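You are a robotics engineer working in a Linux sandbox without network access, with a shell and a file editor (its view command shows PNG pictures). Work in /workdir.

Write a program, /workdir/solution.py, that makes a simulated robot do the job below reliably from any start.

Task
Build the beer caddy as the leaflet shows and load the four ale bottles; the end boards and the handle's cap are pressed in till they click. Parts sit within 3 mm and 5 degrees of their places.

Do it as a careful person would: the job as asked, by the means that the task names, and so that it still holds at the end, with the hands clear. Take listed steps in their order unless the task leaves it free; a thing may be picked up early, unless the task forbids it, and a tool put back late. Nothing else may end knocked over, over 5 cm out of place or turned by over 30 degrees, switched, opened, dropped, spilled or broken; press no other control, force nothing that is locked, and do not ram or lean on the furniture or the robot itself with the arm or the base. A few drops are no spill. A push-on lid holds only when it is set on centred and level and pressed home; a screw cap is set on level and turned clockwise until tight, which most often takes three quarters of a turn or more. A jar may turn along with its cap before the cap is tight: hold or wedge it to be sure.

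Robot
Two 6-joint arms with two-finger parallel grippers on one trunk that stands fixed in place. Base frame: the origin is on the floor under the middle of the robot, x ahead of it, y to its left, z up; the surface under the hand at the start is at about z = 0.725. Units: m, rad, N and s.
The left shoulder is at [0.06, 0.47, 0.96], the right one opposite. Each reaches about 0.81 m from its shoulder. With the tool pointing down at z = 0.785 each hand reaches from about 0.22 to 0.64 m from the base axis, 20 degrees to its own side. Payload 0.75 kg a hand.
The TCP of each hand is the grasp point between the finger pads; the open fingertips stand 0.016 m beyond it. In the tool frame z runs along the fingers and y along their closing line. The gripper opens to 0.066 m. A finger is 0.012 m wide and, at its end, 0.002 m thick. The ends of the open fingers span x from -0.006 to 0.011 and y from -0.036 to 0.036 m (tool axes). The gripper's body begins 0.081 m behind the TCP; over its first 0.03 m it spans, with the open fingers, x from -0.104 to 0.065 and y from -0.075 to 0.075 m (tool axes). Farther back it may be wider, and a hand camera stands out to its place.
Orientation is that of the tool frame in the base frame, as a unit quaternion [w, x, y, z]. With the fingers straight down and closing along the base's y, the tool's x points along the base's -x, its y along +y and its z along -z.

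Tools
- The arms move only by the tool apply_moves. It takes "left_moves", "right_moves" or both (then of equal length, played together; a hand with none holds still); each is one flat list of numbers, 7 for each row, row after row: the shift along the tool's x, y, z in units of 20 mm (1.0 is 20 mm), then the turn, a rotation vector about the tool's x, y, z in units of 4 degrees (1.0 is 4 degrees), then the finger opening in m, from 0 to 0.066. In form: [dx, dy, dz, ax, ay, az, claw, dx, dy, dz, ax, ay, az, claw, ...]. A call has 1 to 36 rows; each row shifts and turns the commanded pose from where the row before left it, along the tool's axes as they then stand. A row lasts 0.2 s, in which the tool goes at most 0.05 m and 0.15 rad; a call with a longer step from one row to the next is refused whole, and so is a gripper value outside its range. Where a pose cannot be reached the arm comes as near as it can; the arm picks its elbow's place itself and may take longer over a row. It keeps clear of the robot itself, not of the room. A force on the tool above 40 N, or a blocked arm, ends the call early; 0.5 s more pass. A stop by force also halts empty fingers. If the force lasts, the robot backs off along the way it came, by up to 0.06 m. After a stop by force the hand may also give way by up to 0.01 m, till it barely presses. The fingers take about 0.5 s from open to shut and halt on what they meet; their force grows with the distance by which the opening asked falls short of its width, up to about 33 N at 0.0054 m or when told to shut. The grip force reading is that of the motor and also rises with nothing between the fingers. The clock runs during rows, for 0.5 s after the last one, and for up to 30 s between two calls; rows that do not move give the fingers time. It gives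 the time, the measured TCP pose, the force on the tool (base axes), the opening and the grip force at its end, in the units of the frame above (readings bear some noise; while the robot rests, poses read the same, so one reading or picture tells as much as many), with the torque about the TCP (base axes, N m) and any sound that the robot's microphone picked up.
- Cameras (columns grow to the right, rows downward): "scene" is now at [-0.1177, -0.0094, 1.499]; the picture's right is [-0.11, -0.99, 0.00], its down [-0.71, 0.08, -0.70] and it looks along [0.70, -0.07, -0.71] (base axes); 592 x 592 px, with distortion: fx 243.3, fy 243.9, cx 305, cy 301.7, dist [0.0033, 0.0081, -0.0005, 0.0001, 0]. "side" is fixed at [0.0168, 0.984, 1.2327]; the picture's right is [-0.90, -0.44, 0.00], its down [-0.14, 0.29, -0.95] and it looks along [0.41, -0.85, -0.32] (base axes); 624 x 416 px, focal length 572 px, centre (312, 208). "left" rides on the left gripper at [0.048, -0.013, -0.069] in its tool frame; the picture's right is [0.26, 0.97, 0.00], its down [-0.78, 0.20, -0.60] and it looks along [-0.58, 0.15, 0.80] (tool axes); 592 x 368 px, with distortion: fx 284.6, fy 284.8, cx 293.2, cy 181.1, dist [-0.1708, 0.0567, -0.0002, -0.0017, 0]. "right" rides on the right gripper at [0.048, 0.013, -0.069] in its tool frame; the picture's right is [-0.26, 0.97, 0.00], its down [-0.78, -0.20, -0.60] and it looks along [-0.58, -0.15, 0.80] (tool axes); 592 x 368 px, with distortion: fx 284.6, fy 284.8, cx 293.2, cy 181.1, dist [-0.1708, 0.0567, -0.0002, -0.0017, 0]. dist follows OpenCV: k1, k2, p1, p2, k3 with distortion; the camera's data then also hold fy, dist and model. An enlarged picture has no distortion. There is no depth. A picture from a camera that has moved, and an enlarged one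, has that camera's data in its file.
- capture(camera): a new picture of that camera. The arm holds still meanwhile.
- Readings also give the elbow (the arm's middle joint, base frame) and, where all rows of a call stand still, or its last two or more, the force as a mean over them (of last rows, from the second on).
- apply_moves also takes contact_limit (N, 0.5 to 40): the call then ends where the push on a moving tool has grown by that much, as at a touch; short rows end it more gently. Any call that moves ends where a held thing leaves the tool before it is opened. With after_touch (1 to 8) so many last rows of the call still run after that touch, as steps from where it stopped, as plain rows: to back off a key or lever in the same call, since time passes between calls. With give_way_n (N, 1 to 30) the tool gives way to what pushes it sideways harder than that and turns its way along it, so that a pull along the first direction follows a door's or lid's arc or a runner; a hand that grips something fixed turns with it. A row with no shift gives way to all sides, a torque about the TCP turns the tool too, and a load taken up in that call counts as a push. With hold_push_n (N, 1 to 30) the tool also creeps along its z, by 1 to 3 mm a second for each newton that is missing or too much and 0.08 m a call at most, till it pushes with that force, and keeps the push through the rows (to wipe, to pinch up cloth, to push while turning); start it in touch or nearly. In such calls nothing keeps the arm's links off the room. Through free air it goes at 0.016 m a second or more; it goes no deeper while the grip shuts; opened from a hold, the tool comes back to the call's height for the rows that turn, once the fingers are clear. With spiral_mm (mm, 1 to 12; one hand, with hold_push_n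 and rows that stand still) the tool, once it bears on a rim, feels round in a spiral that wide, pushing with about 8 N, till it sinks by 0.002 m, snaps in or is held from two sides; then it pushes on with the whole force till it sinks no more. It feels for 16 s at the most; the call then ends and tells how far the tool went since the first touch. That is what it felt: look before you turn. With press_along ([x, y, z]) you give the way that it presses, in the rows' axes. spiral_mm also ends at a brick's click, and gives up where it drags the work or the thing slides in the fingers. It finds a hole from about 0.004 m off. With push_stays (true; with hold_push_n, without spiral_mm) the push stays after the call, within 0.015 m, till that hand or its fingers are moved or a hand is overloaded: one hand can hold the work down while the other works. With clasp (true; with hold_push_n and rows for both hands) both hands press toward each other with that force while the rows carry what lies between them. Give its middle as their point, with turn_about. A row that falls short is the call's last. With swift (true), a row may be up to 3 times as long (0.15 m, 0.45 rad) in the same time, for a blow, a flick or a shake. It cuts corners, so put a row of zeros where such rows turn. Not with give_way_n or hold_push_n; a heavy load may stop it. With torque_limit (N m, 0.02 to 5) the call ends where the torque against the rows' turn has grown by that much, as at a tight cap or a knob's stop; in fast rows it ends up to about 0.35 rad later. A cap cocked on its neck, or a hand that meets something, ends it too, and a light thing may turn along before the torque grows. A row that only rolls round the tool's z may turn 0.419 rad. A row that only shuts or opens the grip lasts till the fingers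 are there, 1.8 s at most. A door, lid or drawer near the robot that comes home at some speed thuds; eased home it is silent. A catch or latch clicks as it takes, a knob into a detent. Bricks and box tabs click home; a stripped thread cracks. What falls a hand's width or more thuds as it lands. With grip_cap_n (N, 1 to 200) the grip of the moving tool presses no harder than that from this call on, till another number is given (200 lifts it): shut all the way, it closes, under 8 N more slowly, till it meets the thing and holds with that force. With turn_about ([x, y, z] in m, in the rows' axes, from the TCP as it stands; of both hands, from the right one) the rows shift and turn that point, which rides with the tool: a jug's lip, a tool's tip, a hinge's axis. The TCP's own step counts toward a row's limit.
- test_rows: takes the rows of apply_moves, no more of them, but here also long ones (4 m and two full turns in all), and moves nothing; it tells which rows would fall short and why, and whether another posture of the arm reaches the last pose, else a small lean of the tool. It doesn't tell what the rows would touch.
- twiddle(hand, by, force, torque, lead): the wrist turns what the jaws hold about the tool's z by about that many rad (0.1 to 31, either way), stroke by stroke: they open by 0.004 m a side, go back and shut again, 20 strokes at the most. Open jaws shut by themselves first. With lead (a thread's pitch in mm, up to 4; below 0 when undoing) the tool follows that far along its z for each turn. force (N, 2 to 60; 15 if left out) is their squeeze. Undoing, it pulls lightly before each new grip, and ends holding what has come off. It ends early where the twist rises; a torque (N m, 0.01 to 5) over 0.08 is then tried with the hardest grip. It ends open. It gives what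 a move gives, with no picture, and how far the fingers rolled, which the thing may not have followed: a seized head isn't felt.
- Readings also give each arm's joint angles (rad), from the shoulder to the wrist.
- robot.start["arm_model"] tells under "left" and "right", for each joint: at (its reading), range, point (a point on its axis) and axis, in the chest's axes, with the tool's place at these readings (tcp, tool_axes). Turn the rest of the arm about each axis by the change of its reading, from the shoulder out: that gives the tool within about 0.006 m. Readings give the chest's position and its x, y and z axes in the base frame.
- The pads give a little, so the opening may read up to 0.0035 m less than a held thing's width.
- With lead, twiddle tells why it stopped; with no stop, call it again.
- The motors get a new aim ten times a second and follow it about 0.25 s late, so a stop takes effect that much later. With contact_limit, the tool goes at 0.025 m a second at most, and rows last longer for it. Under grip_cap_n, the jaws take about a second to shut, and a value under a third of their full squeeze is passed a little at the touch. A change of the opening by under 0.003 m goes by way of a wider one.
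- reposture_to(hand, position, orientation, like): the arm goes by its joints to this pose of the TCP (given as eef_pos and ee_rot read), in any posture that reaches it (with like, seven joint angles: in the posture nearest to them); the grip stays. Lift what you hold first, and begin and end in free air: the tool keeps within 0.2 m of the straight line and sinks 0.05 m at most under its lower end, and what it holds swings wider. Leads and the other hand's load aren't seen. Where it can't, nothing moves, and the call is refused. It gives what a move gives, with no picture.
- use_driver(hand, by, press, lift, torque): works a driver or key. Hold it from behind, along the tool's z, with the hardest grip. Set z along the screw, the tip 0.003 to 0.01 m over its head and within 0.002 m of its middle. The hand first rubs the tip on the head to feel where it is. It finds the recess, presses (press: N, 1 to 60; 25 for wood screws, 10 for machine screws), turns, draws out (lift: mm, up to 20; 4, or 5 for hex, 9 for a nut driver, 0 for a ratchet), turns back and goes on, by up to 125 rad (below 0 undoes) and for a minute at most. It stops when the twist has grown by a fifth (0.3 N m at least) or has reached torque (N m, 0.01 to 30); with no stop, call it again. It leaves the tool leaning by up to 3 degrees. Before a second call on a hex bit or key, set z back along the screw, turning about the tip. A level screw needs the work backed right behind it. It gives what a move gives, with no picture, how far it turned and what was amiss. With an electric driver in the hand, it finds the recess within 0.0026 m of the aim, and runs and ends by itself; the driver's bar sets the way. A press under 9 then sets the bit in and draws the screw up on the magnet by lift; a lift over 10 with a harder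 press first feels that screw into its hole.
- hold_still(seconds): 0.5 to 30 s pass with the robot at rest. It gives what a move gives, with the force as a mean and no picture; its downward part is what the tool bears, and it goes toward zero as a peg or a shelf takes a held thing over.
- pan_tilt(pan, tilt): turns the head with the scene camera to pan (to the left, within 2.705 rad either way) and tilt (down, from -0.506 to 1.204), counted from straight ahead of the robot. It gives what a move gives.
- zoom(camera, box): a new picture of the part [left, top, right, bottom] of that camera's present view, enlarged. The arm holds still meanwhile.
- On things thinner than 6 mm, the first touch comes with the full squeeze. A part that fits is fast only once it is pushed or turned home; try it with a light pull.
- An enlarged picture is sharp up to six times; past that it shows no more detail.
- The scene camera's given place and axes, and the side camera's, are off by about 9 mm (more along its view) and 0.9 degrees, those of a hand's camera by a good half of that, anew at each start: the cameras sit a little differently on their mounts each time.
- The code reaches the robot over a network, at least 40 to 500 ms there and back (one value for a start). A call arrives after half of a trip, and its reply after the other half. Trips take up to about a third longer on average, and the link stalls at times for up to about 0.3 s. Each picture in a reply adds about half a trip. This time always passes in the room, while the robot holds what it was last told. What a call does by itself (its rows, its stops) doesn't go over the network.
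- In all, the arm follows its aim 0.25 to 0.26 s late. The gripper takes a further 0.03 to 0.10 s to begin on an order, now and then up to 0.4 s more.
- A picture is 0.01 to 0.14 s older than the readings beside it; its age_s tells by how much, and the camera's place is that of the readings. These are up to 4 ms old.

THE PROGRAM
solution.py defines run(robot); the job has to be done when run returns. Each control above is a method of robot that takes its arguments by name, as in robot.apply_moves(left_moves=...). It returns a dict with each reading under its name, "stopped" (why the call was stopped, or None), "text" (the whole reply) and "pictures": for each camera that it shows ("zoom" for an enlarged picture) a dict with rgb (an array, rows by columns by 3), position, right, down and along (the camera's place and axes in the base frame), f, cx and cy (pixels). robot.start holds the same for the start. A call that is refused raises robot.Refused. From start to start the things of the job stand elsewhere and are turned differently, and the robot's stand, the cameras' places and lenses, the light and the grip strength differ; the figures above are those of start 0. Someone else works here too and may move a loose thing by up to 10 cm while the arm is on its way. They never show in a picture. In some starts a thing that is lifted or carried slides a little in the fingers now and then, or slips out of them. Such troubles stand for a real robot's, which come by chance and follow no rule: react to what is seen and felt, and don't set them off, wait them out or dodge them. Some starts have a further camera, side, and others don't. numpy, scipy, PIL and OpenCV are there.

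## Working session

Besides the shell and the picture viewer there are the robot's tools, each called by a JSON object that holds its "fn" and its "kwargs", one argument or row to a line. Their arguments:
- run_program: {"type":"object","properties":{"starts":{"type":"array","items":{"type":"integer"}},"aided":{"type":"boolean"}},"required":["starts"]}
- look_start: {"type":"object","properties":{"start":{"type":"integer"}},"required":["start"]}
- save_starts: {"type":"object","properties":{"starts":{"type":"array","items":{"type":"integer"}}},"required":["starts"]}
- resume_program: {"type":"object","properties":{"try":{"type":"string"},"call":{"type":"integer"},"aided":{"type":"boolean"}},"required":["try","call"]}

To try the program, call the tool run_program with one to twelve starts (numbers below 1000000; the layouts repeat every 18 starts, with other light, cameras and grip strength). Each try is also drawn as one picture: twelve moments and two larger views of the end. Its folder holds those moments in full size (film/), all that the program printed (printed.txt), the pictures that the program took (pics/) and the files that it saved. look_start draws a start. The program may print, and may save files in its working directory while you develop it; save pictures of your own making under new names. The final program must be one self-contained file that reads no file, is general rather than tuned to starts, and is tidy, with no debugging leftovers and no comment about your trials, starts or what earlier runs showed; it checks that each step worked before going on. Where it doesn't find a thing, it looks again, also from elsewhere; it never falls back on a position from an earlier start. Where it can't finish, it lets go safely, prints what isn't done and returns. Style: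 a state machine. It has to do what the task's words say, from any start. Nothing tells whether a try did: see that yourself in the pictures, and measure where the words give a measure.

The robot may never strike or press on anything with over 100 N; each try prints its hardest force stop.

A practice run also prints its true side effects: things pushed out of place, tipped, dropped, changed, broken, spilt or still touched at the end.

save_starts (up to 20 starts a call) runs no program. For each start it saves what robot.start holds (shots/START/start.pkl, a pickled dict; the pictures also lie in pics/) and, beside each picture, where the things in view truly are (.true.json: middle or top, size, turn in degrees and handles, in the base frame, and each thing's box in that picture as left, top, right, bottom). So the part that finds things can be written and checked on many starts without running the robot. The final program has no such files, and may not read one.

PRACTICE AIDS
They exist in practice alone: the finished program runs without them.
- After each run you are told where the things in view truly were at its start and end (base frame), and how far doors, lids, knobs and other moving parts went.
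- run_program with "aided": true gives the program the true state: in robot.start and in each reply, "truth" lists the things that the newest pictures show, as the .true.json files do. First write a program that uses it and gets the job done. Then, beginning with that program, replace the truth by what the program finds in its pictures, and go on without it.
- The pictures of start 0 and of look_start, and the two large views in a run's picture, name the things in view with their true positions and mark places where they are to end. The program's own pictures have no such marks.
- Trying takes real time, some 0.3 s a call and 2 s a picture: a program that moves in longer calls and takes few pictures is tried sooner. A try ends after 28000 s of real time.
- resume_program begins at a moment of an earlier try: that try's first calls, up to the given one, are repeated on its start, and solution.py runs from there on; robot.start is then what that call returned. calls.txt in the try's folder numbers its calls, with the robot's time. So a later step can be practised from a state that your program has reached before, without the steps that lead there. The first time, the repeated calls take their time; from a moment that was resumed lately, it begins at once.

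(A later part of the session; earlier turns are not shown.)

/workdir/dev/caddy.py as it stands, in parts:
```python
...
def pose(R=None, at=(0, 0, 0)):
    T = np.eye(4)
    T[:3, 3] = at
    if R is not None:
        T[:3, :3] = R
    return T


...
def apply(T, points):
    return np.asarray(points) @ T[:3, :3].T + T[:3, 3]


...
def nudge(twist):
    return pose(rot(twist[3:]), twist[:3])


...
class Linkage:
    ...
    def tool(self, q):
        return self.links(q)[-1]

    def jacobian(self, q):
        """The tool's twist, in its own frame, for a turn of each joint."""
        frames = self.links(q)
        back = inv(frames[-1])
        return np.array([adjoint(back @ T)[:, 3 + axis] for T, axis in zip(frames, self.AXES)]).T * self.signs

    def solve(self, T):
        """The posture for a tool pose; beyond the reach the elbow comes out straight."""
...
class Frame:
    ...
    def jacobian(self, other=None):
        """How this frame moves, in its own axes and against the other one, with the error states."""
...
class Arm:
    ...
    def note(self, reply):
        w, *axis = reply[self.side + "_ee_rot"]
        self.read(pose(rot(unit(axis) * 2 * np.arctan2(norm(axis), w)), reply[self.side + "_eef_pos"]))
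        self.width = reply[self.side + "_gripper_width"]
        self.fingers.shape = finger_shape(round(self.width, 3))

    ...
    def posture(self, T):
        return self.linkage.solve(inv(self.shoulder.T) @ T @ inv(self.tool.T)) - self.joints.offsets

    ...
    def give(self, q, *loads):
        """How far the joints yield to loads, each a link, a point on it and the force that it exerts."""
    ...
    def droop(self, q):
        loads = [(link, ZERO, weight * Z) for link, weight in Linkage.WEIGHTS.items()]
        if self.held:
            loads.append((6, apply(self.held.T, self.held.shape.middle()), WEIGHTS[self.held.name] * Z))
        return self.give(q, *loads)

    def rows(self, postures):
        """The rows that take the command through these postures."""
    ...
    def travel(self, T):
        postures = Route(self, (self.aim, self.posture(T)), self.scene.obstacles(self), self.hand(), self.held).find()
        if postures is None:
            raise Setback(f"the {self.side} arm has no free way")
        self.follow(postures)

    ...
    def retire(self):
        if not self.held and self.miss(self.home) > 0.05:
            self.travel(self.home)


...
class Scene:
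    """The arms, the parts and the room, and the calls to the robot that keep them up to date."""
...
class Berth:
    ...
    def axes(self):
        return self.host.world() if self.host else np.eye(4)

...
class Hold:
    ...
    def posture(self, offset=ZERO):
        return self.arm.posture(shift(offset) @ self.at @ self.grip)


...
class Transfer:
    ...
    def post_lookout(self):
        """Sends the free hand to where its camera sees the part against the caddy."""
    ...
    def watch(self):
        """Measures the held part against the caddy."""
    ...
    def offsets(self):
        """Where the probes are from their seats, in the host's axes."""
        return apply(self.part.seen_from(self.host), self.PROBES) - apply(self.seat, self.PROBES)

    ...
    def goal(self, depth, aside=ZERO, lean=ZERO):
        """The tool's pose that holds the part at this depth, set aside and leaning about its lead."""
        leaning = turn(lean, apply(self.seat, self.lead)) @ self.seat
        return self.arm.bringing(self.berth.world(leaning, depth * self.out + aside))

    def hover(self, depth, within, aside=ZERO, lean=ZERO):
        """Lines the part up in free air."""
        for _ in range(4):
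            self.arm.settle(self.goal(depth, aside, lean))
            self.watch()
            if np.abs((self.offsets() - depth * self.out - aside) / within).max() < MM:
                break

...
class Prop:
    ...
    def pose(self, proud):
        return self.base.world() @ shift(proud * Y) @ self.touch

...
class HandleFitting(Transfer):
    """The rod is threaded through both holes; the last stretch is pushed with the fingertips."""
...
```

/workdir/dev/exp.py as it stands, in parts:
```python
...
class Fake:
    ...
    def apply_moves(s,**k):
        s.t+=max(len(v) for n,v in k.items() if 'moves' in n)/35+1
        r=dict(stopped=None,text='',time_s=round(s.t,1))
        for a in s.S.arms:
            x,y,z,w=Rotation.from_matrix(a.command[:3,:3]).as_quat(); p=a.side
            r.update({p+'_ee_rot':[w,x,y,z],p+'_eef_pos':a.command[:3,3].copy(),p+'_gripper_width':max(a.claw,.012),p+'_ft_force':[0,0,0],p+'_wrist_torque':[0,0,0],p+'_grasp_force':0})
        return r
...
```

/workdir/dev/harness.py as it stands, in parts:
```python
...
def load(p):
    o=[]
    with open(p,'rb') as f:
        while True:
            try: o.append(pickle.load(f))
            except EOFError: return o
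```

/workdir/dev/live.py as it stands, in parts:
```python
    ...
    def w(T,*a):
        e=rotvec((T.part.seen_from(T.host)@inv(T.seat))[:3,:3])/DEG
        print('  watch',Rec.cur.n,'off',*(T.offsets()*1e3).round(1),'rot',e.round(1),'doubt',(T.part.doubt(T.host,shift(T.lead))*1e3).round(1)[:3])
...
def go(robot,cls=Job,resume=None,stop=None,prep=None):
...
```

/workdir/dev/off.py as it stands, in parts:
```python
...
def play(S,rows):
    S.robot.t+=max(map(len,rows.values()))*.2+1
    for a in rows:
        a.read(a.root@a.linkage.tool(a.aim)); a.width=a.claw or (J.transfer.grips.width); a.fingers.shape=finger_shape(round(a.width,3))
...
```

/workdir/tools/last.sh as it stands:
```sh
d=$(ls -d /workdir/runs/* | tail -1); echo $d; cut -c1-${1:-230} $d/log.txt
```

View /tmp/m.png

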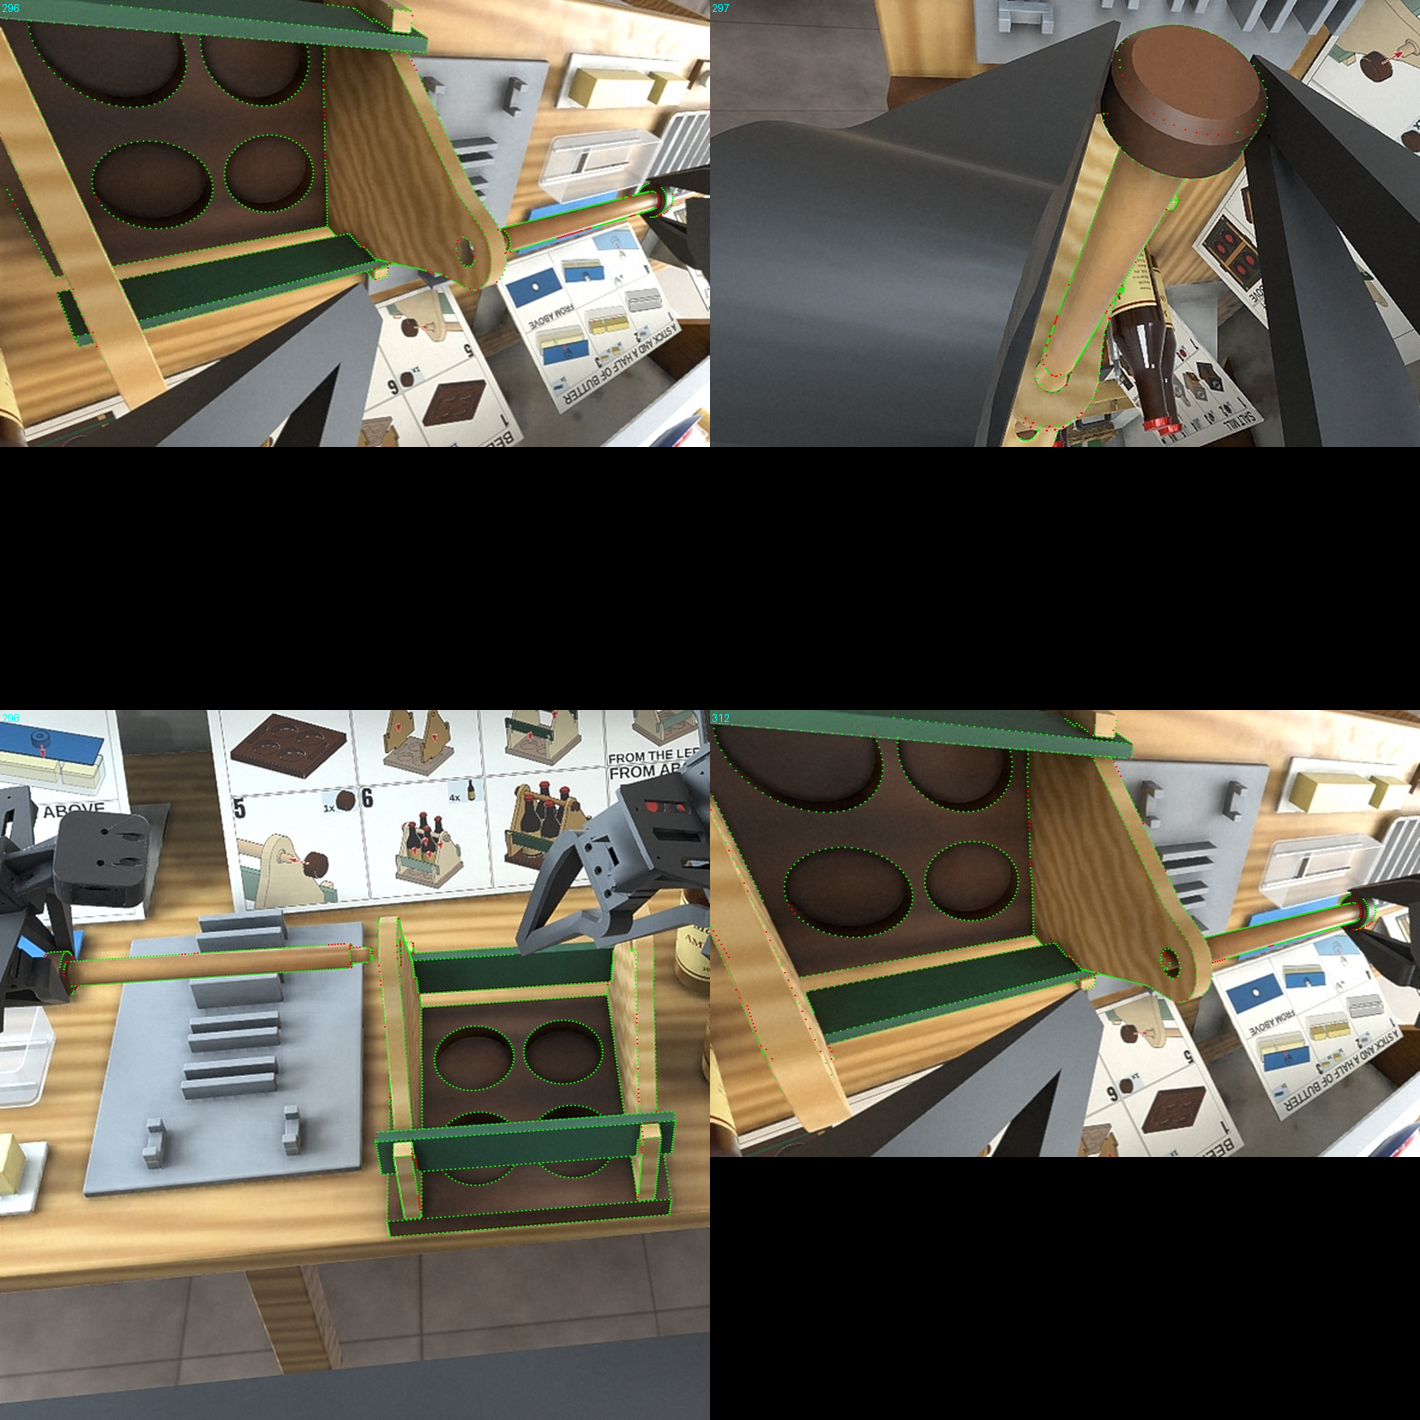

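```bash
cd /workdir; cat > solution.py <<'E'
import sys; sys.path.insert(0,'/workdir/dev')
from live import *
SH1=np.array([3, 13, -10, 4, 5, 6]) * 1e-3
def quiver(T,stations,amp):
    arm=T.arm; axes=T.berth.axes()[:3,:3]; path=[]
    for k,(depth,force,aside) in enumerate(stations):
        q=arm.posture(T.goal(depth,aside)); th=arm.give(q,(6,apply(T.part.T,T.lead),-force*axes@T.out))
        path.append(q+th+amp*SH1*(-1)**k)
    arm.aim,arm.thrust=q,th
    T.play(arm.rows(path+[q+th]))
def rosette(n,reach,per=8):
    k=np.arange(1,n+1)
    return [reach*np.sin(2*np.pi*i/per)*(rot(i*0.27*Y)@X) for i in k]
def fit(T):
    T.post_lookout(); T.watch(); T.hover(0.2,(1,3,1))
    T.cameras=[T.cameras[0],T.cameras[2]]
    for amp,reach,force in [(1,0,.7),(1,0,.7),(1,1.5,.7),(1,1.5,.7),(1.5,0,.7),(1.5,0,.7),(1.5,1.5,.7),(1.5,1.5,.7),(1,1.5,1.2),(1,1.5,1.2),(1,2.5,.7),(1,2.5,.7)]:
        print('TRIAL',amp,reach,force)
        quiver(T,[(d,0,ZERO) for d in [*np.linspace(T.depth(),.184,8)]+[.184]*5],amp); T.watch()
        quiver(T,[(d,0,ZERO) for d in np.linspace(.184,.1805,3)]+[(.1805,force*min(1,(i+1)/6),a) for i,a in enumerate(rosette(32,reach*MM))],amp); T.watch()
        print('RESULT',amp,reach,force,(T.offsets()*1e3).round(1),(T.host.T[:2,3]*1e3).round(1))
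    raise KeyError
HandleFitting.fit=fit
def run(robot): go(robot,Aided,('029_start0',286))
E
```

```text
(no output)
```

{"fn": "resume_program", "kwargs": {
  "try": "029_start0",
  "call": 286
}}

```text
start 0: the program ran to its end; ended at 821 s after 88 calls; force stops 0; side effects: caddy handle is still touched; picture: runs/030_start0/film.png
truly, at the start (base frame, m): caddy base middle [0.505, -0.047, 0.736], turned -89.0 degrees; caddy slat middle [0.455, 0.195, 0.753], turned -89.0 degrees; caddy slat middle [0.5, 0.195, 0.753], turned -89.0 degrees; caddy handle middle [0.401, 0.188, 0.751], turned 1.0 degrees; ale bottle middle [0.435, -0.204, 0.828], turned -90.0 degrees; ale bottle middle [0.455, -0.314, 0.828], turned -164.0 degrees; ale bottle middle [0.539, -0.2, 0.828], turned -94.0 degrees; ale bottle middle [0.582, -0.294, 0.828], turned -174.0 degrees; caddy end board middle [0.547, 0.196, 0.837], turned 1.0 degrees; caddy end board middle [0.597, 0.196, 0.837], turned 1.0 degrees; handle end cap middle [0.367, -0.261, 0.734], turned 41.0 degrees; mill hopper middle [0.44, -0.425, 0.752], turned -90.0 degrees; mill spindle middle [0.565, -0.43, 0.791], turned -90.0 degrees; spindle rest middle [0.565, -0.43, 0.733], turned -90.0 degrees; parts rack middle [0.495, 0.195, 0.745], turned -89.0 degrees; mill drawer middle [0.428, -0.52, 0.746], turned -90.0 degrees
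truly, at the end (base frame, m): caddy base middle [0.41, -0.029, 0.736], turned -91.0 degrees; caddy slat middle [0.489, -0.031, 0.807], turned -91.0 degrees; caddy slat middle [0.331, -0.028, 0.807], turned -91.0 degrees; caddy handle middle [0.413, 0.149, 0.919], turned -2.0 degrees; ale bottle middle [0.435, -0.204, 0.828], turned -90.0 degrees; ale bottle middle [0.455, -0.314, 0.828], turned -164.0 degrees; ale bottle middle [0.539, -0.2, 0.828], turned -94.0 degrees; ale bottle middle [0.582, -0.294, 0.828], turned -174.0 degrees; caddy end board middle [0.409, -0.111, 0.838], turned -91.0 degrees; caddy end board middle [0.411, 0.053, 0.838], turned 89.0 degrees; handle end cap middle [0.367, -0.261, 0.734], turned 41.0 degrees; parts rack middle [0.496, 0.195, 0.745], turned -89.0 degrees; whole butter stick middle [0.39, 0.4, 0.747], turned -90.0 degrees; butter board middle [0.39, 0.445, 0.728], turned -90.0 degrees; microwave dish middle [0.49, 0.445, 0.748], turned -90.0 degrees; half butter stick middle [0.39, 0.522, 0.747], turned -90.0 degrees
Traceback (most recent call last):
  File "/workdir/dev/caddy.py", line 1909, in step
    self.state = getattr(self, self.state.name.lower())()
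                 ~~~~~~~~~~~~~~~~~~~~~~~~~~~~~~~~~~~~~~^^
  File "/workdir/dev/caddy.py", line 2038, in fit
    self.transfer.fit()
    ~~~~~~~~~~~~~~~~~^^
  File "solution.py", line 22, in fit
    raise KeyError
KeyError
FIT 5
```

```bash
cd /workdir; sh tools/last.sh | grep -v "see \|TRIAL" | head -60
```

```text
/workdir/runs/030_start0
FIT call 286 t 0 cpu 1 the handle 
  watch 290 off [  2.3 220.1  -2.1] rot [0.1 0.3 0.5] doubt [0.2 0.4 0.2]
  watch 294 off [  1.7 200.   -0.5] rot [ 0.1 -0.3  0.3] doubt [0.2 0.4 0.2]
  watch 298 off [ -0.9 199.9  -1.5] rot [ 0.3 -0.2 -0. ] doubt [0.2 0.4 0.2]
  watch 302 off [ -0.8 200.6  -0.7] rot [ 0.1 -0.1 -0.1] doubt [0.2 0.4 0.2]
  watch 305 off [  3.7 184.9   0.1] rot [ 0.2 -0.   0.7] doubt [0.7 1.3 0.2]
  watch 308 off [ -1.8 179.6   0.7] rot [-0.2  0.1 -0.4] doubt [0.3 0.6 0.2]
RESULT 1 0 0.7 [[ -1.8 179.6   0.7]] [411.1 -27.8]
  watch 311 off [  1.5 182.7  -3.5] rot [0.7 0.3 0.6] doubt [0.7 1.4 0.2]
  watch 314 off [ -0.7 179.5   1.2] rot [-0.2  0.1 -0.3] doubt [0.3 0.6 0.2]
RESULT 1 0 0.7 [[ -0.7 179.5   1.2]] [411.1 -27.8]
  watch 317 off [  2.5 184.9  -3. ] rot [0.7 0.5 0.7] doubt [0.8 1.5 0.3]
  watch 320 off [ -0.8 178.6   0.5] rot [ 0.2  0.1 -0.3] doubt [0.4 0.7 0.4]
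RESULT 1 1.5 0.7 [[ -0.8 178.6   0.5]] [411.1 -27.7]
  watch 323 off [  0.9 182.3  -2.8] rot [0.5 0.3 0.2] doubt [0.8 1.5 0.2]
  watch 326 off [ -1.7 179.2  -0. ] rot [-0.   0.1 -0.4] doubt [0.3 0.6 0.3]
RESULT 1 1.5 0.7 [[ -1.7 179.2  -0. ]] [411.1 -27.7]
  watch 329 off [  0.3 183.3   0.6] rot [0.1 0.2 0.2] doubt [0.7 1.4 0.3]
  watch 332 off [  0.9 180.6  -4. ] rot [0.2 0.2 0.1] doubt [0.3 0.6 0.2]
RESULT 1.5 0 0.7 [[  0.9 180.6  -4. ]] [411.  -27.9]
  watch 335 off [ -0.9 181.9   2.7] rot [-0.6  0.2 -0.3] doubt [0.7 1.3 0.2]
  watch 338 off [ -1.3 178.6   1.8] rot [-0.4  0.1 -0.5] doubt [0.3 0.6 0.3]
RESULT 1.5 0 0.7 [[ -1.3 178.6   1.8]] [411.1 -27.9]
  watch 341 off [  2.3 182.7  -3.3] rot [0.9 0.4 0.7] doubt [0.7 1.4 0.2]
  watch 344 off [ -0.5 179.6   0.4] rot [-0.1  0.3 -0.3] doubt [0.3 0.6 0.2]
RESULT 1.5 1.5 0.7 [[ -0.5 179.6   0.4]] [411.1 -27.8]
  watch 347 off [  1.9 182.8  -2.6] rot [0.9 0.5 0.9] doubt [0.7 1.4 0.2]
  watch 350 off [ -0.5 180.6   1. ] rot [-0.4  0.3 -0.3] doubt [0.3 0.6 0.2]
RESULT 1.5 1.5 0.7 [[ -0.5 180.6   1. ]] [411.1 -27.9]
  watch 353 off [  1.1 182.5  -1.3] rot [0.5 0.5 0.6] doubt [0.7 1.4 0.2]
  watch 356 off [ -1.3 179.4   1.1] rot [-0.3  0.2 -0.5] doubt [0.3 0.6 0.2]
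RESULT 1 1.5 1.2 [[ -1.3 179.4   1.1]] [411.1 -27.9]
  watch 359 off [  4.3 183.3  -1.2] rot [0.5 0.3 0.6] doubt [0.7 1.4 0.3]
  watch 362 off [  0.7 178.6  -2. ] rot [0.5 0.1 0.2] doubt [0.4 0.7 0.2]
RESULT 1 1.5 1.2 [[  0.7 178.6  -2. ]] [411.1 -28. ]
  watch 365 off [  1.6 182.6  -2.4] rot [0.5 0.4 0.4] doubt [0.7 1.4 0.2]
  watch 368 off [ -1.6 180.7   2.2] rot [-0.4  0.4 -0.4] doubt [0.3 0.6 0.2]
RESULT 1 2.5 0.7 [[ -1.6 180.7   2.2]] [411.1 -28. ]
  watch 371 off [  4.3 183.   -2.7] rot [1.  0.1 0.8] doubt [1.5 2.9 0.3]
  watch 374 off [ -1.6 180.1   0.1] rot [-0.1  0.1 -0.9] doubt [0.3 0.6 0.2]
RESULT 1 2.5 0.7 [[ -1.6 180.1   0.1]] [411.1 -28. ]
Traceback (most recent call last):
  File "/workdir/dev/live.py", line 55, in go
    J.step()
    ~~~~~~^^
  File "/workdir/dev/caddy.py", line 1909, in step
    self.state = getattr(self, self.state.name.lower())()
                 ~~~~~~~~~~~~~~~~~~~~~~~~~~~~~~~~~~~~~~^^
  File "/workdir/dev/caddy.py", line 2038, in fit
    self.transfer.fit()
    ~~~~~~~~~~~~~~~~~^^
  File "solution.py", line 22, in fit
    raise KeyError
KeyError
END FIT call 374 t 820 cpu 10 finished 5
```

```bash
cd /workdir; ls -l --time-style=full-iso runs/029_start0/state_0.pkl runs/029_start0/state_323.pkl runs/029_start0/film.png runs/030_start0/state_286.pkl runs/030_start0/log.txt runs/030_start0/film.png solution.py | awk '{print $7,$9}'; sh tools/last.sh | sed -n 26,60p
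cat > /tmp/a.py <<'E'
import sys; sys.path.insert(0,'/workdir/dev')
from live import *
J=pickle.load(open('/workdir/runs/030_start0/state_286.pkl','rb')); a=J.scene.left; C=a.command.copy()
np.set_printoptions(precision=1)
for n,name,k,r in load('/workdir/runs/030_start0/log.pkl'):
    if name=='apply_moves' and 'left_moves' in k:
        Q=[]
        for row in np.reshape(k['left_moves'],(-1,7)): C=C@nudge(np.r_[row[:3]*.02,row[3:6]*4*DEG]); Q.append(a.linkage.solve(inv(a.root)@C))
        a.note(r); print(n,len(Q),'q-(cmd-droop)',(a.q-Q[-1]+a.droop(a.q))*1e3,'last step',(Q[-1]-Q[-2])*1e3,row[:3]*20,row[3:6]*4*17.45,r['left_ft_force'])
E
python3 /tmp/a.py
```

```text
00:00:00.000000000 runs/029_start0/film.png
00:51:24.708788138 runs/029_start0/state_0.pkl
01:10:53.231901450 runs/029_start0/state_323.pkl
00:00:00.000000000 runs/030_start0/film.png
01:36:17.139233322 runs/030_start0/log.txt
01:30:05.577756982 runs/030_start0/state_286.pkl
01:13:10.465129057 solution.py
      see 301 left base ok 0.85/82/z2 0.79/85/z1 0.79/85/z0 moved 0.6 mm 0.1 deg
      see 301 left handle ok 0.88/249/z2 moved 0.4 mm 0.2 deg
      see 302 scene base ok 0.98/1347/z1 moved 0.1 mm 0.0 deg
      see 302 scene handle ok 0.89/260/z3 moved 0.6 mm 0.2 deg
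  watch 302 off [ -0.8 200.6  -0.7] rot [ 0.1 -0.1 -0.1] doubt [0.2 0.4 0.2]
TRIAL 1 0 0.7
      see 304 right base ok 0.96/910/z1 moved 0.3 mm 0.1 deg
      see 304 right handle ok 0.92/222/z1 moved 0.2 mm 0.3 deg
      see 305 scene base ok 0.98/1347/z2 moved 0.3 mm 0.1 deg
      see 305 scene handle ok 0.82/230/z1 moved 0.3 mm 0.2 deg
  watch 305 off [  3.7 184.9   0.1] rot [ 0.2 -0.   0.7] doubt [0.7 1.3 0.2]
      see 307 right base ok 0.96/906/z1 moved 0.1 mm 0.1 deg
      see 307 right handle ok 0.91/238/z1 moved 0.4 mm 0.4 deg
      see 308 scene base ok 0.98/1345/z1 moved 0.2 mm 0.1 deg
      see 308 scene handle ok 0.91/226/z2 moved 0.5 mm 0.1 deg
  watch 308 off [ -1.8 179.6   0.7] rot [-0.2  0.1 -0.4] doubt [0.3 0.6 0.2]
RESULT 1 0 0.7 [[ -1.8 179.6   0.7]] [411.1 -27.8]
TRIAL 1 0 0.7
      see 310 right base ok 0.97/906/z1 moved 0.1 mm 0.1 deg
      see 310 right handle ok 0.94/224/z1 moved 1.4 mm 0.8 deg
      see 311 scene base ok 0.98/1347/z1 moved 0.0 mm 0.1 deg
      see 311 scene handle ok 0.85/223/z2 moved 0.4 mm 0.3 deg
  watch 311 off [  1.5 182.7  -3.5] rot [0.7 0.3 0.6] doubt [0.7 1.4 0.2]
      see 313 right base ok 0.97/910/z1 moved 0.3 mm 0.1 deg
      see 313 right handle ok 0.82/239/z1 moved 0.6 mm 0.4 deg
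      see 314 scene base ok 0.98/1344/z2 moved 0.2 mm 0.1 deg
      see 314 scene handle ok 0.88/225/z2 moved 0.3 mm 0.1 deg
  watch 314 off [ -0.7 179.5   1.2] rot [-0.2  0.1 -0.3] doubt [0.3 0.6 0.2]
RESULT 1 0 0.7 [[ -0.7 179.5   1.2]] [411.1 -27.8]
TRIAL 1 1.5 0.7
      see 316 right base ok 0.97/913/z1 moved 0.1 mm 0.1 deg
      see 316 right handle ok 0.91/224/z1 moved 1.4 mm 0.7 deg
      see 317 scene base ok 0.98/1346/z1 moved 0.1 mm 0.1 deg
      see 317 scene handle ok 0.89/226/z6 moved 1.5 mm 0.3 deg
  watch 317 off [  2.5 184.9  -3. ] rot [0.7 0.5 0.7] doubt [0.8 1.5 0.3]
291 18 q-(cmd-droop) [ 0.   1.4 -0.3 -2.2 -5.6  5.5] last step [-0.  0. -0.  0.  0.  0.] [0. 0. 0.] [ 0.  0. -0.] [0.7, -0.5, 0.2]
295 17 q-(cmd-droop) [ 2.4 -1.7  4.8 -6.1 -2.9  4.8] last step [-0.  0. -0.  0.  0. -0.] [0. 0. 0.] [ 0.  0. -0.] [0.8, 0.8, -0.2]
299 17 q-(cmd-droop) [ 0.2 -0.8  5.  -2.5 -3.8 -1. ] last step [-0.  0. -0.  0.  0. -0.] [0. 0. 0.] [ 0.  0. -0.] [1.1, -0.4, -1.0]
303 14 q-(cmd-droop) [-2.8 -0.   1.2 -3.5 -2.7  6.4] last step [ -3.  -12.8  10.   -4.   -5.   -6. ] [ 1.9  0.1 -3. ] [-8.9 -0.5  6.4] [-0.1, 1.0, -0.4]
306 36 q-(cmd-droop) [-2.9 -0.1  2.   2.8  1.  -3.6] last step [ -3.  -12.8  10.   -4.   -5.   -6. ] [ 1.9  0.1 -3. ] [-8.9 -0.5  6.4] [-1.1, 1.3, -0.1]
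309 14 q-(cmd-droop) [ 2.1  3.7  2.1  2.5 -3.2  1.5] last step [ -3.  -12.8  10.   -4.   -5.   -6. ] [ 1.9  0.1 -3. ] [-8.9 -0.4  6.4] [0.1, -0.5, -1.2]
312 36 q-(cmd-droop) [-3.   1.1 -0.9  0.2 -0.3 -0.2] last step [ -3.  -12.8  10.   -4.   -5.   -6. ] [ 1.9  0.1 -3. ] [-8.9 -0.3  6.5] [1.0, -1.4, -0.7]
315 14 q-(cmd-droop) [ 0.8  4.5 -3.3 -1.2  7.7  1.5] last step [ -3.  -12.8  10.   -4.   -5.   -6. ] [ 1.9  0.  -3. ] [-8.9 -0.3  6.5] [-1.3, -0.5, -1.0]
318 36 q-(cmd-droop) [-2.9  0.5 -1.9 -0.6  1.2  3.4] last step [ -3.  -12.8  10.   -4.   -5.   -6. ] [ 1.9  0.  -3. ] [-8.9 -0.2  6.5] [0.4, 0.0, -0.8]
321 14 q-(cmd-droop) [ 1.1  6.1 -2.4  1.6  0.7 -0.6] last step [ -3.  -12.8  10.   -4.   -5.   -6. ] [ 1.8  0.  -3. ] [-8.9 -0.2  6.5] [-0.2, -1.2, -0.4]
324 36 q-(cmd-droop) [-2.9  1.8  0.3 -1.3  2.5  1.4] last step [ -3.  -12.8  10.   -4.   -5.   -6. ] [ 1.8  0.  -3.1] [-8.9 -0.1  6.6] [0.2, 1.4, -1.5]
327 14 q-(cmd-droop) [ 0.4 -0.4  1.   2.2  1.1 -3.4] last step [ -4.5 -19.2  15.   -6.   -7.6  -9. ] [ 2.7  0.  -4.6] [-13.4  -0.2   9.9] [0.2, -0.2, -0.4]
330 36 q-(cmd-droop) [-6.3 -0.7  2.8  2.9 -1.  -2.7] last step [ -4.5 -19.2  15.   -6.   -7.6  -9. ] [ 2.7  0.  -4.6] [-13.4  -0.2   9.9] [-0.2, 1.4, -0.1]
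333 14 q-(cmd-droop) [ 1.3  1.9 -3.5  0.   3.6  1.8] last step [ -4.5 -19.2  15.   -6.   -7.6  -9. ] [ 2.7 -0.  -4.5] [-13.5   0.    9.9] [1.2, -0.8, -0.5]
336 36 q-(cmd-droop) [-0.9  3.4 -3.9  0.9  3.6 -2.2] last step [ -4.5 -19.2  15.   -6.   -7.6  -9. ] [ 2.7  0.  -4.6] [-13.4  -0.2   9.9] [0.8, -0.4, 0.4]
339 14 q-(cmd-droop) [ 2.5  4.3 -3.6  1.7  2.2  4.3] last step [ -4.5 -19.2  15.   -6.   -7.6  -9. ] [ 2.8  0.  -4.5] [-13.4  -0.2   9.8] [-0.3, -0.4, 0.5]
342 36 q-(cmd-droop) [-3.9  4.2 -3.8  1.   6.3  0.6] last step [ -4.5 -19.2  15.   -6.   -7.6  -9. ] [ 2.7  0.  -4.6] [-13.5  -0.   10. ] [-0.2, 1.6, -0.8]
345 14 q-(cmd-droop) [ 0.1  2.8 -1.5  4.3  4.7 -1.2] last step [ -4.5 -19.2  15.   -6.   -7.6  -9. ] [ 2.7 -0.  -4.5] [-13.5  -0.    9.9] [0.0, 0.5, -0.5]
348 36 q-(cmd-droop) [-4.4  1.2 -1.1 -3.   4.4  6.2] last step [ -4.5 -19.2  15.   -6.   -7.6  -9. ] [ 2.6 -0.  -4.6] [-13.5   0.3  10.1] [0.4, -0.2, -1.1]
351 14 q-(cmd-droop) [ 2.8  3.4 -3.7  1.5  6.3  2.5] last step [ -3.  -12.8  10.   -4.   -5.   -6. ] [ 1.8 -0.  -3. ] [-9.   0.1  6.7] [-0.8, -0.2, -1.5]
354 36 q-(cmd-droop) [-7.4  0.6  0.5  2.4  1.1 -0.2] last step [ -3.  -12.8  10.   -4.   -5.   -6. ] [ 1.8 -0.  -3.1] [-9.   0.3  6.8] [-1.5, 0.7, -0.6]
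357 14 q-(cmd-droop) [-2.3  8.1 -9.6 -2.6  4.2  2.5] last step [ -3.  -12.8  10.   -4.   -5.   -6. ] [ 1.8 -0.  -3. ] [-9.   0.2  6.7] [2.4, -1.1, -0.5]
360 36 q-(cmd-droop) [-3.6  2.3 -0.4 -2.2  1.4  7.2] last step [ -3.  -12.8  10.   -4.   -5.   -6. ] [ 1.7 -0.  -3.1] [-9.   0.3  6.8] [1.0, 0.7, 0.1]
363 14 q-(cmd-droop) [ 2.9  5.3 -2.4  0.8  0.4  2.7] last step [ -3.  -12.8  10.   -4.   -5.   -6. ] [ 1.7 -0.1 -3.1] [-9.   0.5  6.9] [1.4, -0.5, -0.4]
366 36 q-(cmd-droop) [-7.8 -0.1 -0.3  3.8  6.2 -4.9] last step [ -3.  -12.8  10.   -4.   -5.   -6. ] [ 1.7 -0.1 -3.1] [-9.   0.5  6.9] [0.0, 1.0, -0.5]
369 14 q-(cmd-droop) [-1.7  4.6 -5.3  0.7  0.7 -4.9] last step [ -3.  -12.8  10.   -4.   -5.   -6. ] [ 1.7 -0.1 -3.1] [-9.   0.5  6.9] [2.0, -0.8, -0.4]
372 36 q-(cmd-droop) [-6.8  3.2 -1.2  3.3 -0.3 -7.2] last step [ -3.  -12.8  10.   -4.   -5.   -6. ] [ 1.7 -0.1 -3.1] [-9.   0.8  7. ] [1.4, -0.8, -0.4]
```

```bash
cd /workdir; ls runs/029_start0/pics | tail -8; cat > /tmp/a.py <<'E'
import sys; sys.path.insert(0,'/workdir/dev')
from live import *
import json
J=pickle.load(open('/workdir/runs/030_start0/state_286.pkl','rb')); a=J.scene.left
np.set_printoptions(precision=1)
L=load('/workdir/runs/029_start0/log.pkl'); Zs=sorted(glob.glob('/workdir/runs/029_start0/pics/*zoom*.json')); print(len(Zs),sum(l[1]=='zoom' for l in L),Zs[-1])
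print(L[-2][3]); print(L[-1][3]['text'])
E
python3 /tmp/a.py | cut -c1-1500
```

```text
362_zoom.json
362_zoom.png
364_zoom.json
364_zoom.png
365_zoom.json
365_zoom.png
366_zoom.json
366_zoom.png
164 164 /workdir/runs/029_start0/pics/366_zoom.json
{'stopped': None, 'text': '4.33 times; it has an f, cx and cy of its own', '4.33 times; it has an f, cx and cy of its own': '', 'truth': [{'name': 'caddy base', 'centre': [0.412, -0.046, 0.736], 'size': [0.2, 0.19, 0.022], 'yaw': -92.0, 'tilt': 0, 'foot_top_z': [0.725, 0.747]}, {'name': 'caddy slat', 'centre': [0.49, -0.049, 0.807], 'size': [0.2, 0.008, 0.04], 'yaw': -92.0, 'tilt': 0, 'foot_top_z': [0.787, 0.827]}, {'name': 'caddy slat', 'centre': [0.333, -0.043, 0.807], 'size': [0.2, 0.008, 0.04], 'yaw': -92.0, 'tilt': 0, 'foot_top_z': [0.787, 0.827]}, {'name': 'caddy handle', 'centre': [0.416, 0.132, 0.916], 'size': [0.03, 0.03, 0.207], 'yaw': -1.0, 'tilt': 90, 'foot_top_z': [0.896, 0.936]}, {'name': 'ale bottle', 'centre': [0.435, -0.204, 0.828], 'size': [0.06, 0.06, 0.206], 'yaw': -90.0, 'tilt': 0, 'foot_top_z': [0.725, 0.931]}, {'name': 'ale bottle', 'centre': [0.455, -0.314, 0.828], 'size': [0.06, 0.06, 0.206], 'yaw': -164.0, 'tilt': 0, 'foot_top_z': [0.725, 0.931]}, {'name': 'ale bottle', 'centre': [0.539, -0.2, 0.828], 'size': [0.06, 0.06, 0.206], 'yaw': -94.0, 'tilt': 0, 'foot_top_z': [0.725, 0.931]}, {'name': 'ale bottle', 'centre': [0.582, -0.294, 0.828], 'size': [0.06, 0.06, 0.206], 'yaw': -174.0, 'tilt': 0, 'foot_top_z': [0.725, 0.931]}, {'name': 'caddy end board', 'centre': [0.409, -0.128, 0.838], 'size': [0.012, 0.19, 0.208], 'yaw': -92.0, 'tilt': 0, 'foot_top_z': [0.734, 0.942]}, {'name': 'caddy end board', 'centre': [0.415, 0.036, 0.838], 'size': [0.012, 0.19
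time_s: 706.6
left_eef_pos: [0.4186, 0.2206, 0.9267]
left_ee_rot: [0.185, 0.707, 0.682, -0.007]
left_ft_force: [2.2, -0.1, 0.0]
left_wrist_torque: [0.03, 0.05, 0.01]
left_gripper_width: 0.0283
left_grasp_force: 33.4
left_joint angles: [0.56, 0.136, 0.0, 1.908, 0.15, 0.745, -1.14]
left_elbow: [0.1441, 0.417, 1.2489]
right_eef_pos: [0.3065, -0.0538, 1.0352]
right_ee_rot: [0.153, -0.248, 0.899, 0.326]
right_ft_force: [0.3, 0.1, -0.5]
right_wrist_torque: [-0.02, -0.01, -0.01]
right_gripper_width: 0.0661
right_grasp_force: 0.0
right_joint angles: [0.904, 0.038, 0.0, 1.782, 0.51, 0.717, 0.08]
right_elbow: [0.104, -0.414, 1.257]
left joints allow a turn about the tool's z of: [1.92, -4.189]
chest position: [-0.0, -0.0001, 0.9598]
chest axes: [[1.0, 0.0, 0.0], [0.0, 1.0, 0.0], [0.0, 0.0, 1.0]]
head pan, tilt: [-0.105, 0.796]
```

```bash
cd /workdir; cat > solution.py <<'E'
import sys; sys.path.insert(0,'/workdir/dev')
from live import *
def run(robot):
    R=Rec(robot); S=Scene(R); a=S.left
    S.right.retire()
    T=pose(rot(np.pi*Y),(.36,.25,1.0)); a.travel(T)
    np.set_printoptions(precision=1)
    for name,kw in [('plain',{}),('cl',dict(contact_limit=40)),('gw',dict(give_way_n=30)),('swift',dict(swift=True)),('tl',dict(torque_limit=5))]:
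        for ax,st in ((1,.5/20),(5,.15/4)):
            try:
                row=np.zeros(7); row[6]=OPEN; row[ax]=st*16; R.apply_moves(left_moves=list(row)); P=[]
                for k in range(11):
                    row[ax]=st; r=R.apply_moves(left_moves=list(row),**kw); P.append(r['left_eef_pos']+[r['left_joint angles'][6]])
                P=np.array(P)*1e3; print(name,ax,'d',np.diff(P[:,1 if ax==1 else 3]),'z',P[[0,-1],2],'t',r['time_s'],r['stopped'],time.strftime('%X'))
                row[ax]=-st*27/2; R.apply_moves(left_moves=list(row)*2)
            except robot.Refused as e: print(name,ax,'refused',e)
E
```

```text
(no output)
```

{"fn": "run_program", "kwargs": {
  "starts": [0],
  "aided": true
}}

```text
start 0: the program ran to its end; ended at 125 s after 132 calls; force stops 0; side effects: none; picture: runs/031_start0/film.png
truly, at the start (base frame, m): caddy base middle [0.505, -0.047, 0.736], turned -89.0 degrees; caddy slat middle [0.455, 0.195, 0.753], turned -89.0 degrees; caddy slat middle [0.5, 0.195, 0.753], turned -89.0 degrees; caddy handle middle [0.401, 0.188, 0.751], turned 1.0 degrees; ale bottle middle [0.435, -0.204, 0.828], turned -90.0 degrees; ale bottle middle [0.455, -0.314, 0.828], turned -164.0 degrees; ale bottle middle [0.539, -0.2, 0.828], turned -94.0 degrees; ale bottle middle [0.582, -0.294, 0.828], turned -174.0 degrees; caddy end board middle [0.547, 0.196, 0.837], turned 1.0 degrees; caddy end board middle [0.597, 0.196, 0.837], turned 1.0 degrees; handle end cap middle [0.367, -0.261, 0.734], turned 41.0 degrees; mill hopper middle [0.44, -0.425, 0.752], turned -90.0 degrees; mill spindle middle [0.565, -0.43, 0.791], turned -90.0 degrees; spindle rest middle [0.565, -0.43, 0.733], turned -90.0 degrees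; parts rack middle [0.495, 0.195, 0.745], turned -89.0 degrees; mill drawer middle [0.428, -0.52, 0.746], turned -90.0 degrees
truly, at the end (base frame, m): caddy base middle [0.505, -0.047, 0.736], turned -89.0 degrees; caddy slat middle [0.455, 0.195, 0.753], turned -89.0 degrees; caddy slat middle [0.5, 0.195, 0.753], turned -89.0 degrees; caddy handle middle [0.401, 0.188, 0.751], turned 1.0 degrees; ale bottle middle [0.435, -0.204, 0.828], turned -90.0 degrees; ale bottle middle [0.455, -0.314, 0.828], turned -164.0 degrees; ale bottle middle [0.539, -0.2, 0.828], turned -94.0 degrees; ale bottle middle [0.582, -0.294, 0.828], turned -174.0 degrees; caddy end board middle [0.547, 0.196, 0.837], turned 1.0 degrees; caddy end board middle [0.597, 0.196, 0.837], turned 1.0 degrees; handle end cap middle [0.367, -0.261, 0.734], turned 41.0 degrees; whole butter stick middle [0.39, 0.4, 0.747], turned -90.0 degrees; parts rack middle [0.495, 0.195, 0.745], turned -89.0 degrees; mill hopper middle [0.44, -0.425, 0.752], turned -90.0 degrees; butter board middle [0.39, 0.445, 0.728], turned -90.0 degrees; microwave dish middle [0.49, 0.445, 0.748], turned -90.0 degrees
```

```bash
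cd /workdir; sh tools/last.sh | head -40
```

```text
/workdir/runs/031_start0
plain 1 d [0.4 0.4 1.1 0.9 0.8 0.1 0.5 0.1 0.6 0.1] z [998.1 997.4] t 16.2 None 01:40:51
plain 5 d [-9.  0. -2.  0. -9.  0. -1. -7. -4.  0.] z [1000.2 1000.5] t 28.2 None 01:41:05
cl 1 d [0.2 0.1 0.2 0.8 0.2 0.2 1.6 0.1 0.3 0.1] z [998.1 996.8] t 40.1 None 01:41:16
cl 5 d [ -1.   0. -11.   0.   0.   0.  -5.   0.   0. -11.] z [ 999.7 1000.4] t 52.0 None 01:41:28
gw 1 d [0.2 1.  0.2 1.  0.2 0.1 1.3 0.2 0.1 0.2] z [998.  997.6] t 64.0 None 01:41:39
gw 5 d [-11.   0.   0.   0. -10.   0.   0.  -4.  -2.  -3.] z [1000.8 1001.3] t 75.9 None 01:41:50
swift 1 d [1.1 0.1 0.2 1.2 0.1 0.1 0.2 1.3 0.2 1. ] z [998.6 998.6] t 87.8 None 01:42:04
swift 5 d [ -4.   0.   0.  -3.  -9.   0.   0.   0. -11.   0.] z [1000.4 1000.8] t 99.8 None 01:42:21
tl 1 d [0.1 0.9 0.2 1.3 0.9 0.2 0.1 0.2 0.2 0.3] z [998.6 997.5] t 111.7 None 01:42:38
tl 5 d [ 0. -5. -2.  0. -5.  0.  0. -4.  0.  0.] z [1000.6 1001.1] t 123.6 None 01:42:53
```

```bash
cd /workdir; cat > tools/res.py <<'E'
"""usage: res.py run state side [to]: joint residuals and implied force"""
import sys; sys.path.insert(0,'/workdir/dev')
from live import *
d=glob.glob('/workdir/runs/%s*'%sys.argv[1])[0]; n0=int(sys.argv[2]); s=sys.argv[3]; n1=int(sys.argv[4]) if len(sys.argv)>4 else 1e9
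J=pickle.load(open(d+'/state_%d.pkl'%n0,'rb')); a=getattr(J.scene,s); C=a.command.copy()
np.set_printoptions(precision=1)
for n,name,k,r in load(d+'/log.pkl'):
    if n0<n<=n1 and name=='apply_moves' and s+'_moves' in k:
        for row in np.reshape(k[s+'_moves'],(-1,7)): C=C@nudge(np.r_[row[:3]*.02,row[3:6]*4*DEG])
        Q=a.linkage.solve(inv(a.root)@C); a.note(r); e=Q-a.droop(a.q)-a.q
        G=np.array([a.give(a.q,(6,ZERO,f)) for f in np.eye(3)]).T; w=1/np.hypot(a.FRICTION,.003)
        print(n,len(k[s+'_moves'])//7,'lead',e*1e3,'F',np.linalg.lstsq(G*w[:,None],e*w,rcond=None)[0],'read',r[s+'_ft_force'],r.get('heard',''))
Jc=a.linkage.tool(a.q)[:3,:3]@a.linkage.jacobian(a.q)[:3]; print('compliance mm/N',*(Jc@G*1e3))
E
python3 tools/res.py 029 286 left; python3 tools/res.py 029 165 right 217;  python3 tools/res.py 029 234 left 271
```

```text
291 18 lead [ 0.4 -1.6 -0.7  0.7  7.2  1.9] F [-4.1  2.3  3.7] read [0.2, 0.7, -0.1] 
295 17 lead [-2.3  1.5 -4.4  6.3  3.8 -9.6] F [-2.4  1.4  4.1] read [0.5, 0.7, -0.9] 
299 12 lead [ 5.6  1.7 -4.2  9.4 -5.8 -6.2] F [ 2.1 -2.5  0.3] read [-2.0, 1.7, -1.4] 
303 24 lead [ 8.2 -0.1 -1.5  4.2  4.   1.7] F [-2.6  0.5  2.4] read [0.2, 2.4, -1.0] 
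307 25 lead [10.4 -4.1 -2.7 -8.   0.3  6.9] F [-0.9 -0.4  0.8] read [-0.1, 1.7, -1.1] 
311 24 lead [ 8.5 -1.1 -3.8  5.9  7.7 -3.9] F [-4.9  1.9  5.3] read [0.1, 3.1, -0.1] 
315 28 lead [ 3.1 -5.9 -1.9  9.1  2.7 -9.1] F [-2.9  1.2  5.3] read [0.5, 1.8, -0.6] 
319 30 lead [ 8.4 -7.4 -1.1  2.   2.3 -4.1] F [-2.7  0.7  3.8] read [0.6, 1.1, -1.2] 
323 30 lead [ 5.4 -6.9 -0.4 -0.3  1.3 -0.8] F [-1.7  0.5  2.6] read [2.2, -0.1, 0.0] 
compliance mm/N [1.9 1.6 0.5] [ 1.6  3.  -0.4] [ 0.5 -0.4  1.3]
170 18 lead [-0.5 -2.5  4.4 -4.8  1.2 -0.9] F [-0.3 -0.4 -1.8] read [-0.4, 0.5, -0.6] 
174 9 lead [-1.1 -2.9 15.8 -6.9 -4.6 -3.5] F [ 1.9  1.7 -6.7] read [1.6, 1.5, 2.3] 
178 23 lead [ -4.3 -11.7  31.7   1.7 -15.1  -8.6] F [ 5.   4.8 -9.2] read [1.0, 0.7, 0.0] 
182 18 lead [ -2.1  -5.6  22.7  -2.2 -15.5  -2.4] F [ 5.4  5.2 -9. ] read [-3.2, -3.3, -1.4] 
186 18 lead [-2.  -0.  -6.2 -4.   8.7 -2.3] F [-2.8 -3.2  2.8] read [1.8, 1.9, -1.3] 
190 11 lead [ 1.6  3.2 13.8 -2.  -6.1 -2.6] F [ 2.3  2.5 -6.8] read [2.0, 0.9, 5.9] 
194 25 lead [-0.5  0.8  1.9 -3.   1.  -0.6] F [-0.2 -0.3 -1.2] read [0.2, 0.4, -0.9] 
198 24 lead [ -1.2  -1.3 -10.7  -2.6  14.5   1.1] F [-4.9 -5.3  6.3] read [1.1, 1.6, -0.8] 
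202 9 lead [ -1.1   1.8  15.8  -2.8 -10.1  -4.6] F [ 3.7  3.7 -8.1] read [1.3, 0.4, 0.0] 
206 19 lead [-2.1 -5.5 18.3 -0.3 -9.6 -5.7] F [ 3.2  3.1 -6.4] read [-0.6, 0.7, -0.9] 
210 18 lead [-0.7  7.5  5.3 -5.  -1.1  4.8] F [ 0.9  0.7 -4.7] read [-0.3, 1.3, -0.3] 
214 18 lead [-0.6  3.4  2.2 -4.1  0.8 -5.1] F [-0.  -0.2 -2.2] read [0.3, 0.7, -0.2] 
compliance mm/N [ 4.5 -3.7  0.5] [-3.7  4.3  0.6] [0.5 0.6 1.9]
239 18 lead [  1.9   2.3  11.8   2.  -12.9   0.5] F [ 3.1 -6.2 -7.3] read [-2.1, 2.2, -0.1] 
240 17 lead [ 2.4 -1.   4.9 -2.6 -1.5  1.9] F [ 0.3 -0.9 -2.5] read [-0.4, -2.2, -0.7] 
244 9 lead [ 2.6  6.8  5.7  1.2 -6.4  0.1] F [ 1.6 -3.6 -5.2] read [-1.1, 0.9, -0.1] 
248 18 lead [-3.5  1.6  4.4  1.  -9.1 -1.6] F [ 2.4 -4.  -3.8] read [-1.3, 0.1, -1.3] 
252 11 lead [ -0.2   7.6  11.8  -0.4 -10.2  -1.8] F [ 2.9 -5.4 -8.8] read [-2.3, 1.8, 2.7] 
256 25 lead [ 2.1  6.8  5.1 -3.9 -1.2  5.5] F [ 0.6 -1.3 -4.9] read [0.8, -1.2, 0.7] 
260 24 lead [-0.6  1.6 -0.1  1.4  1.1 -1.9] F [-0.2  0.4  0.3] read [-0.8, -0.1, -1.7] 
264 10 lead [  0.9   3.2  11.8   2.6 -15.3  -1.4] F [ 3.8 -7.4 -8.8] read [-0.5, 0.3, 0.1] 
268 18 lead [ 1.6  5.7  4.  -2.8 -4.5  3.5] F [ 1.3 -2.7 -5. ] read [-0.4, -0.6, 0.1] 
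compliance mm/N [5.5 2.5 0.4] [ 2.5  2.2 -0.7] [ 0.4 -0.7  1.7]
```

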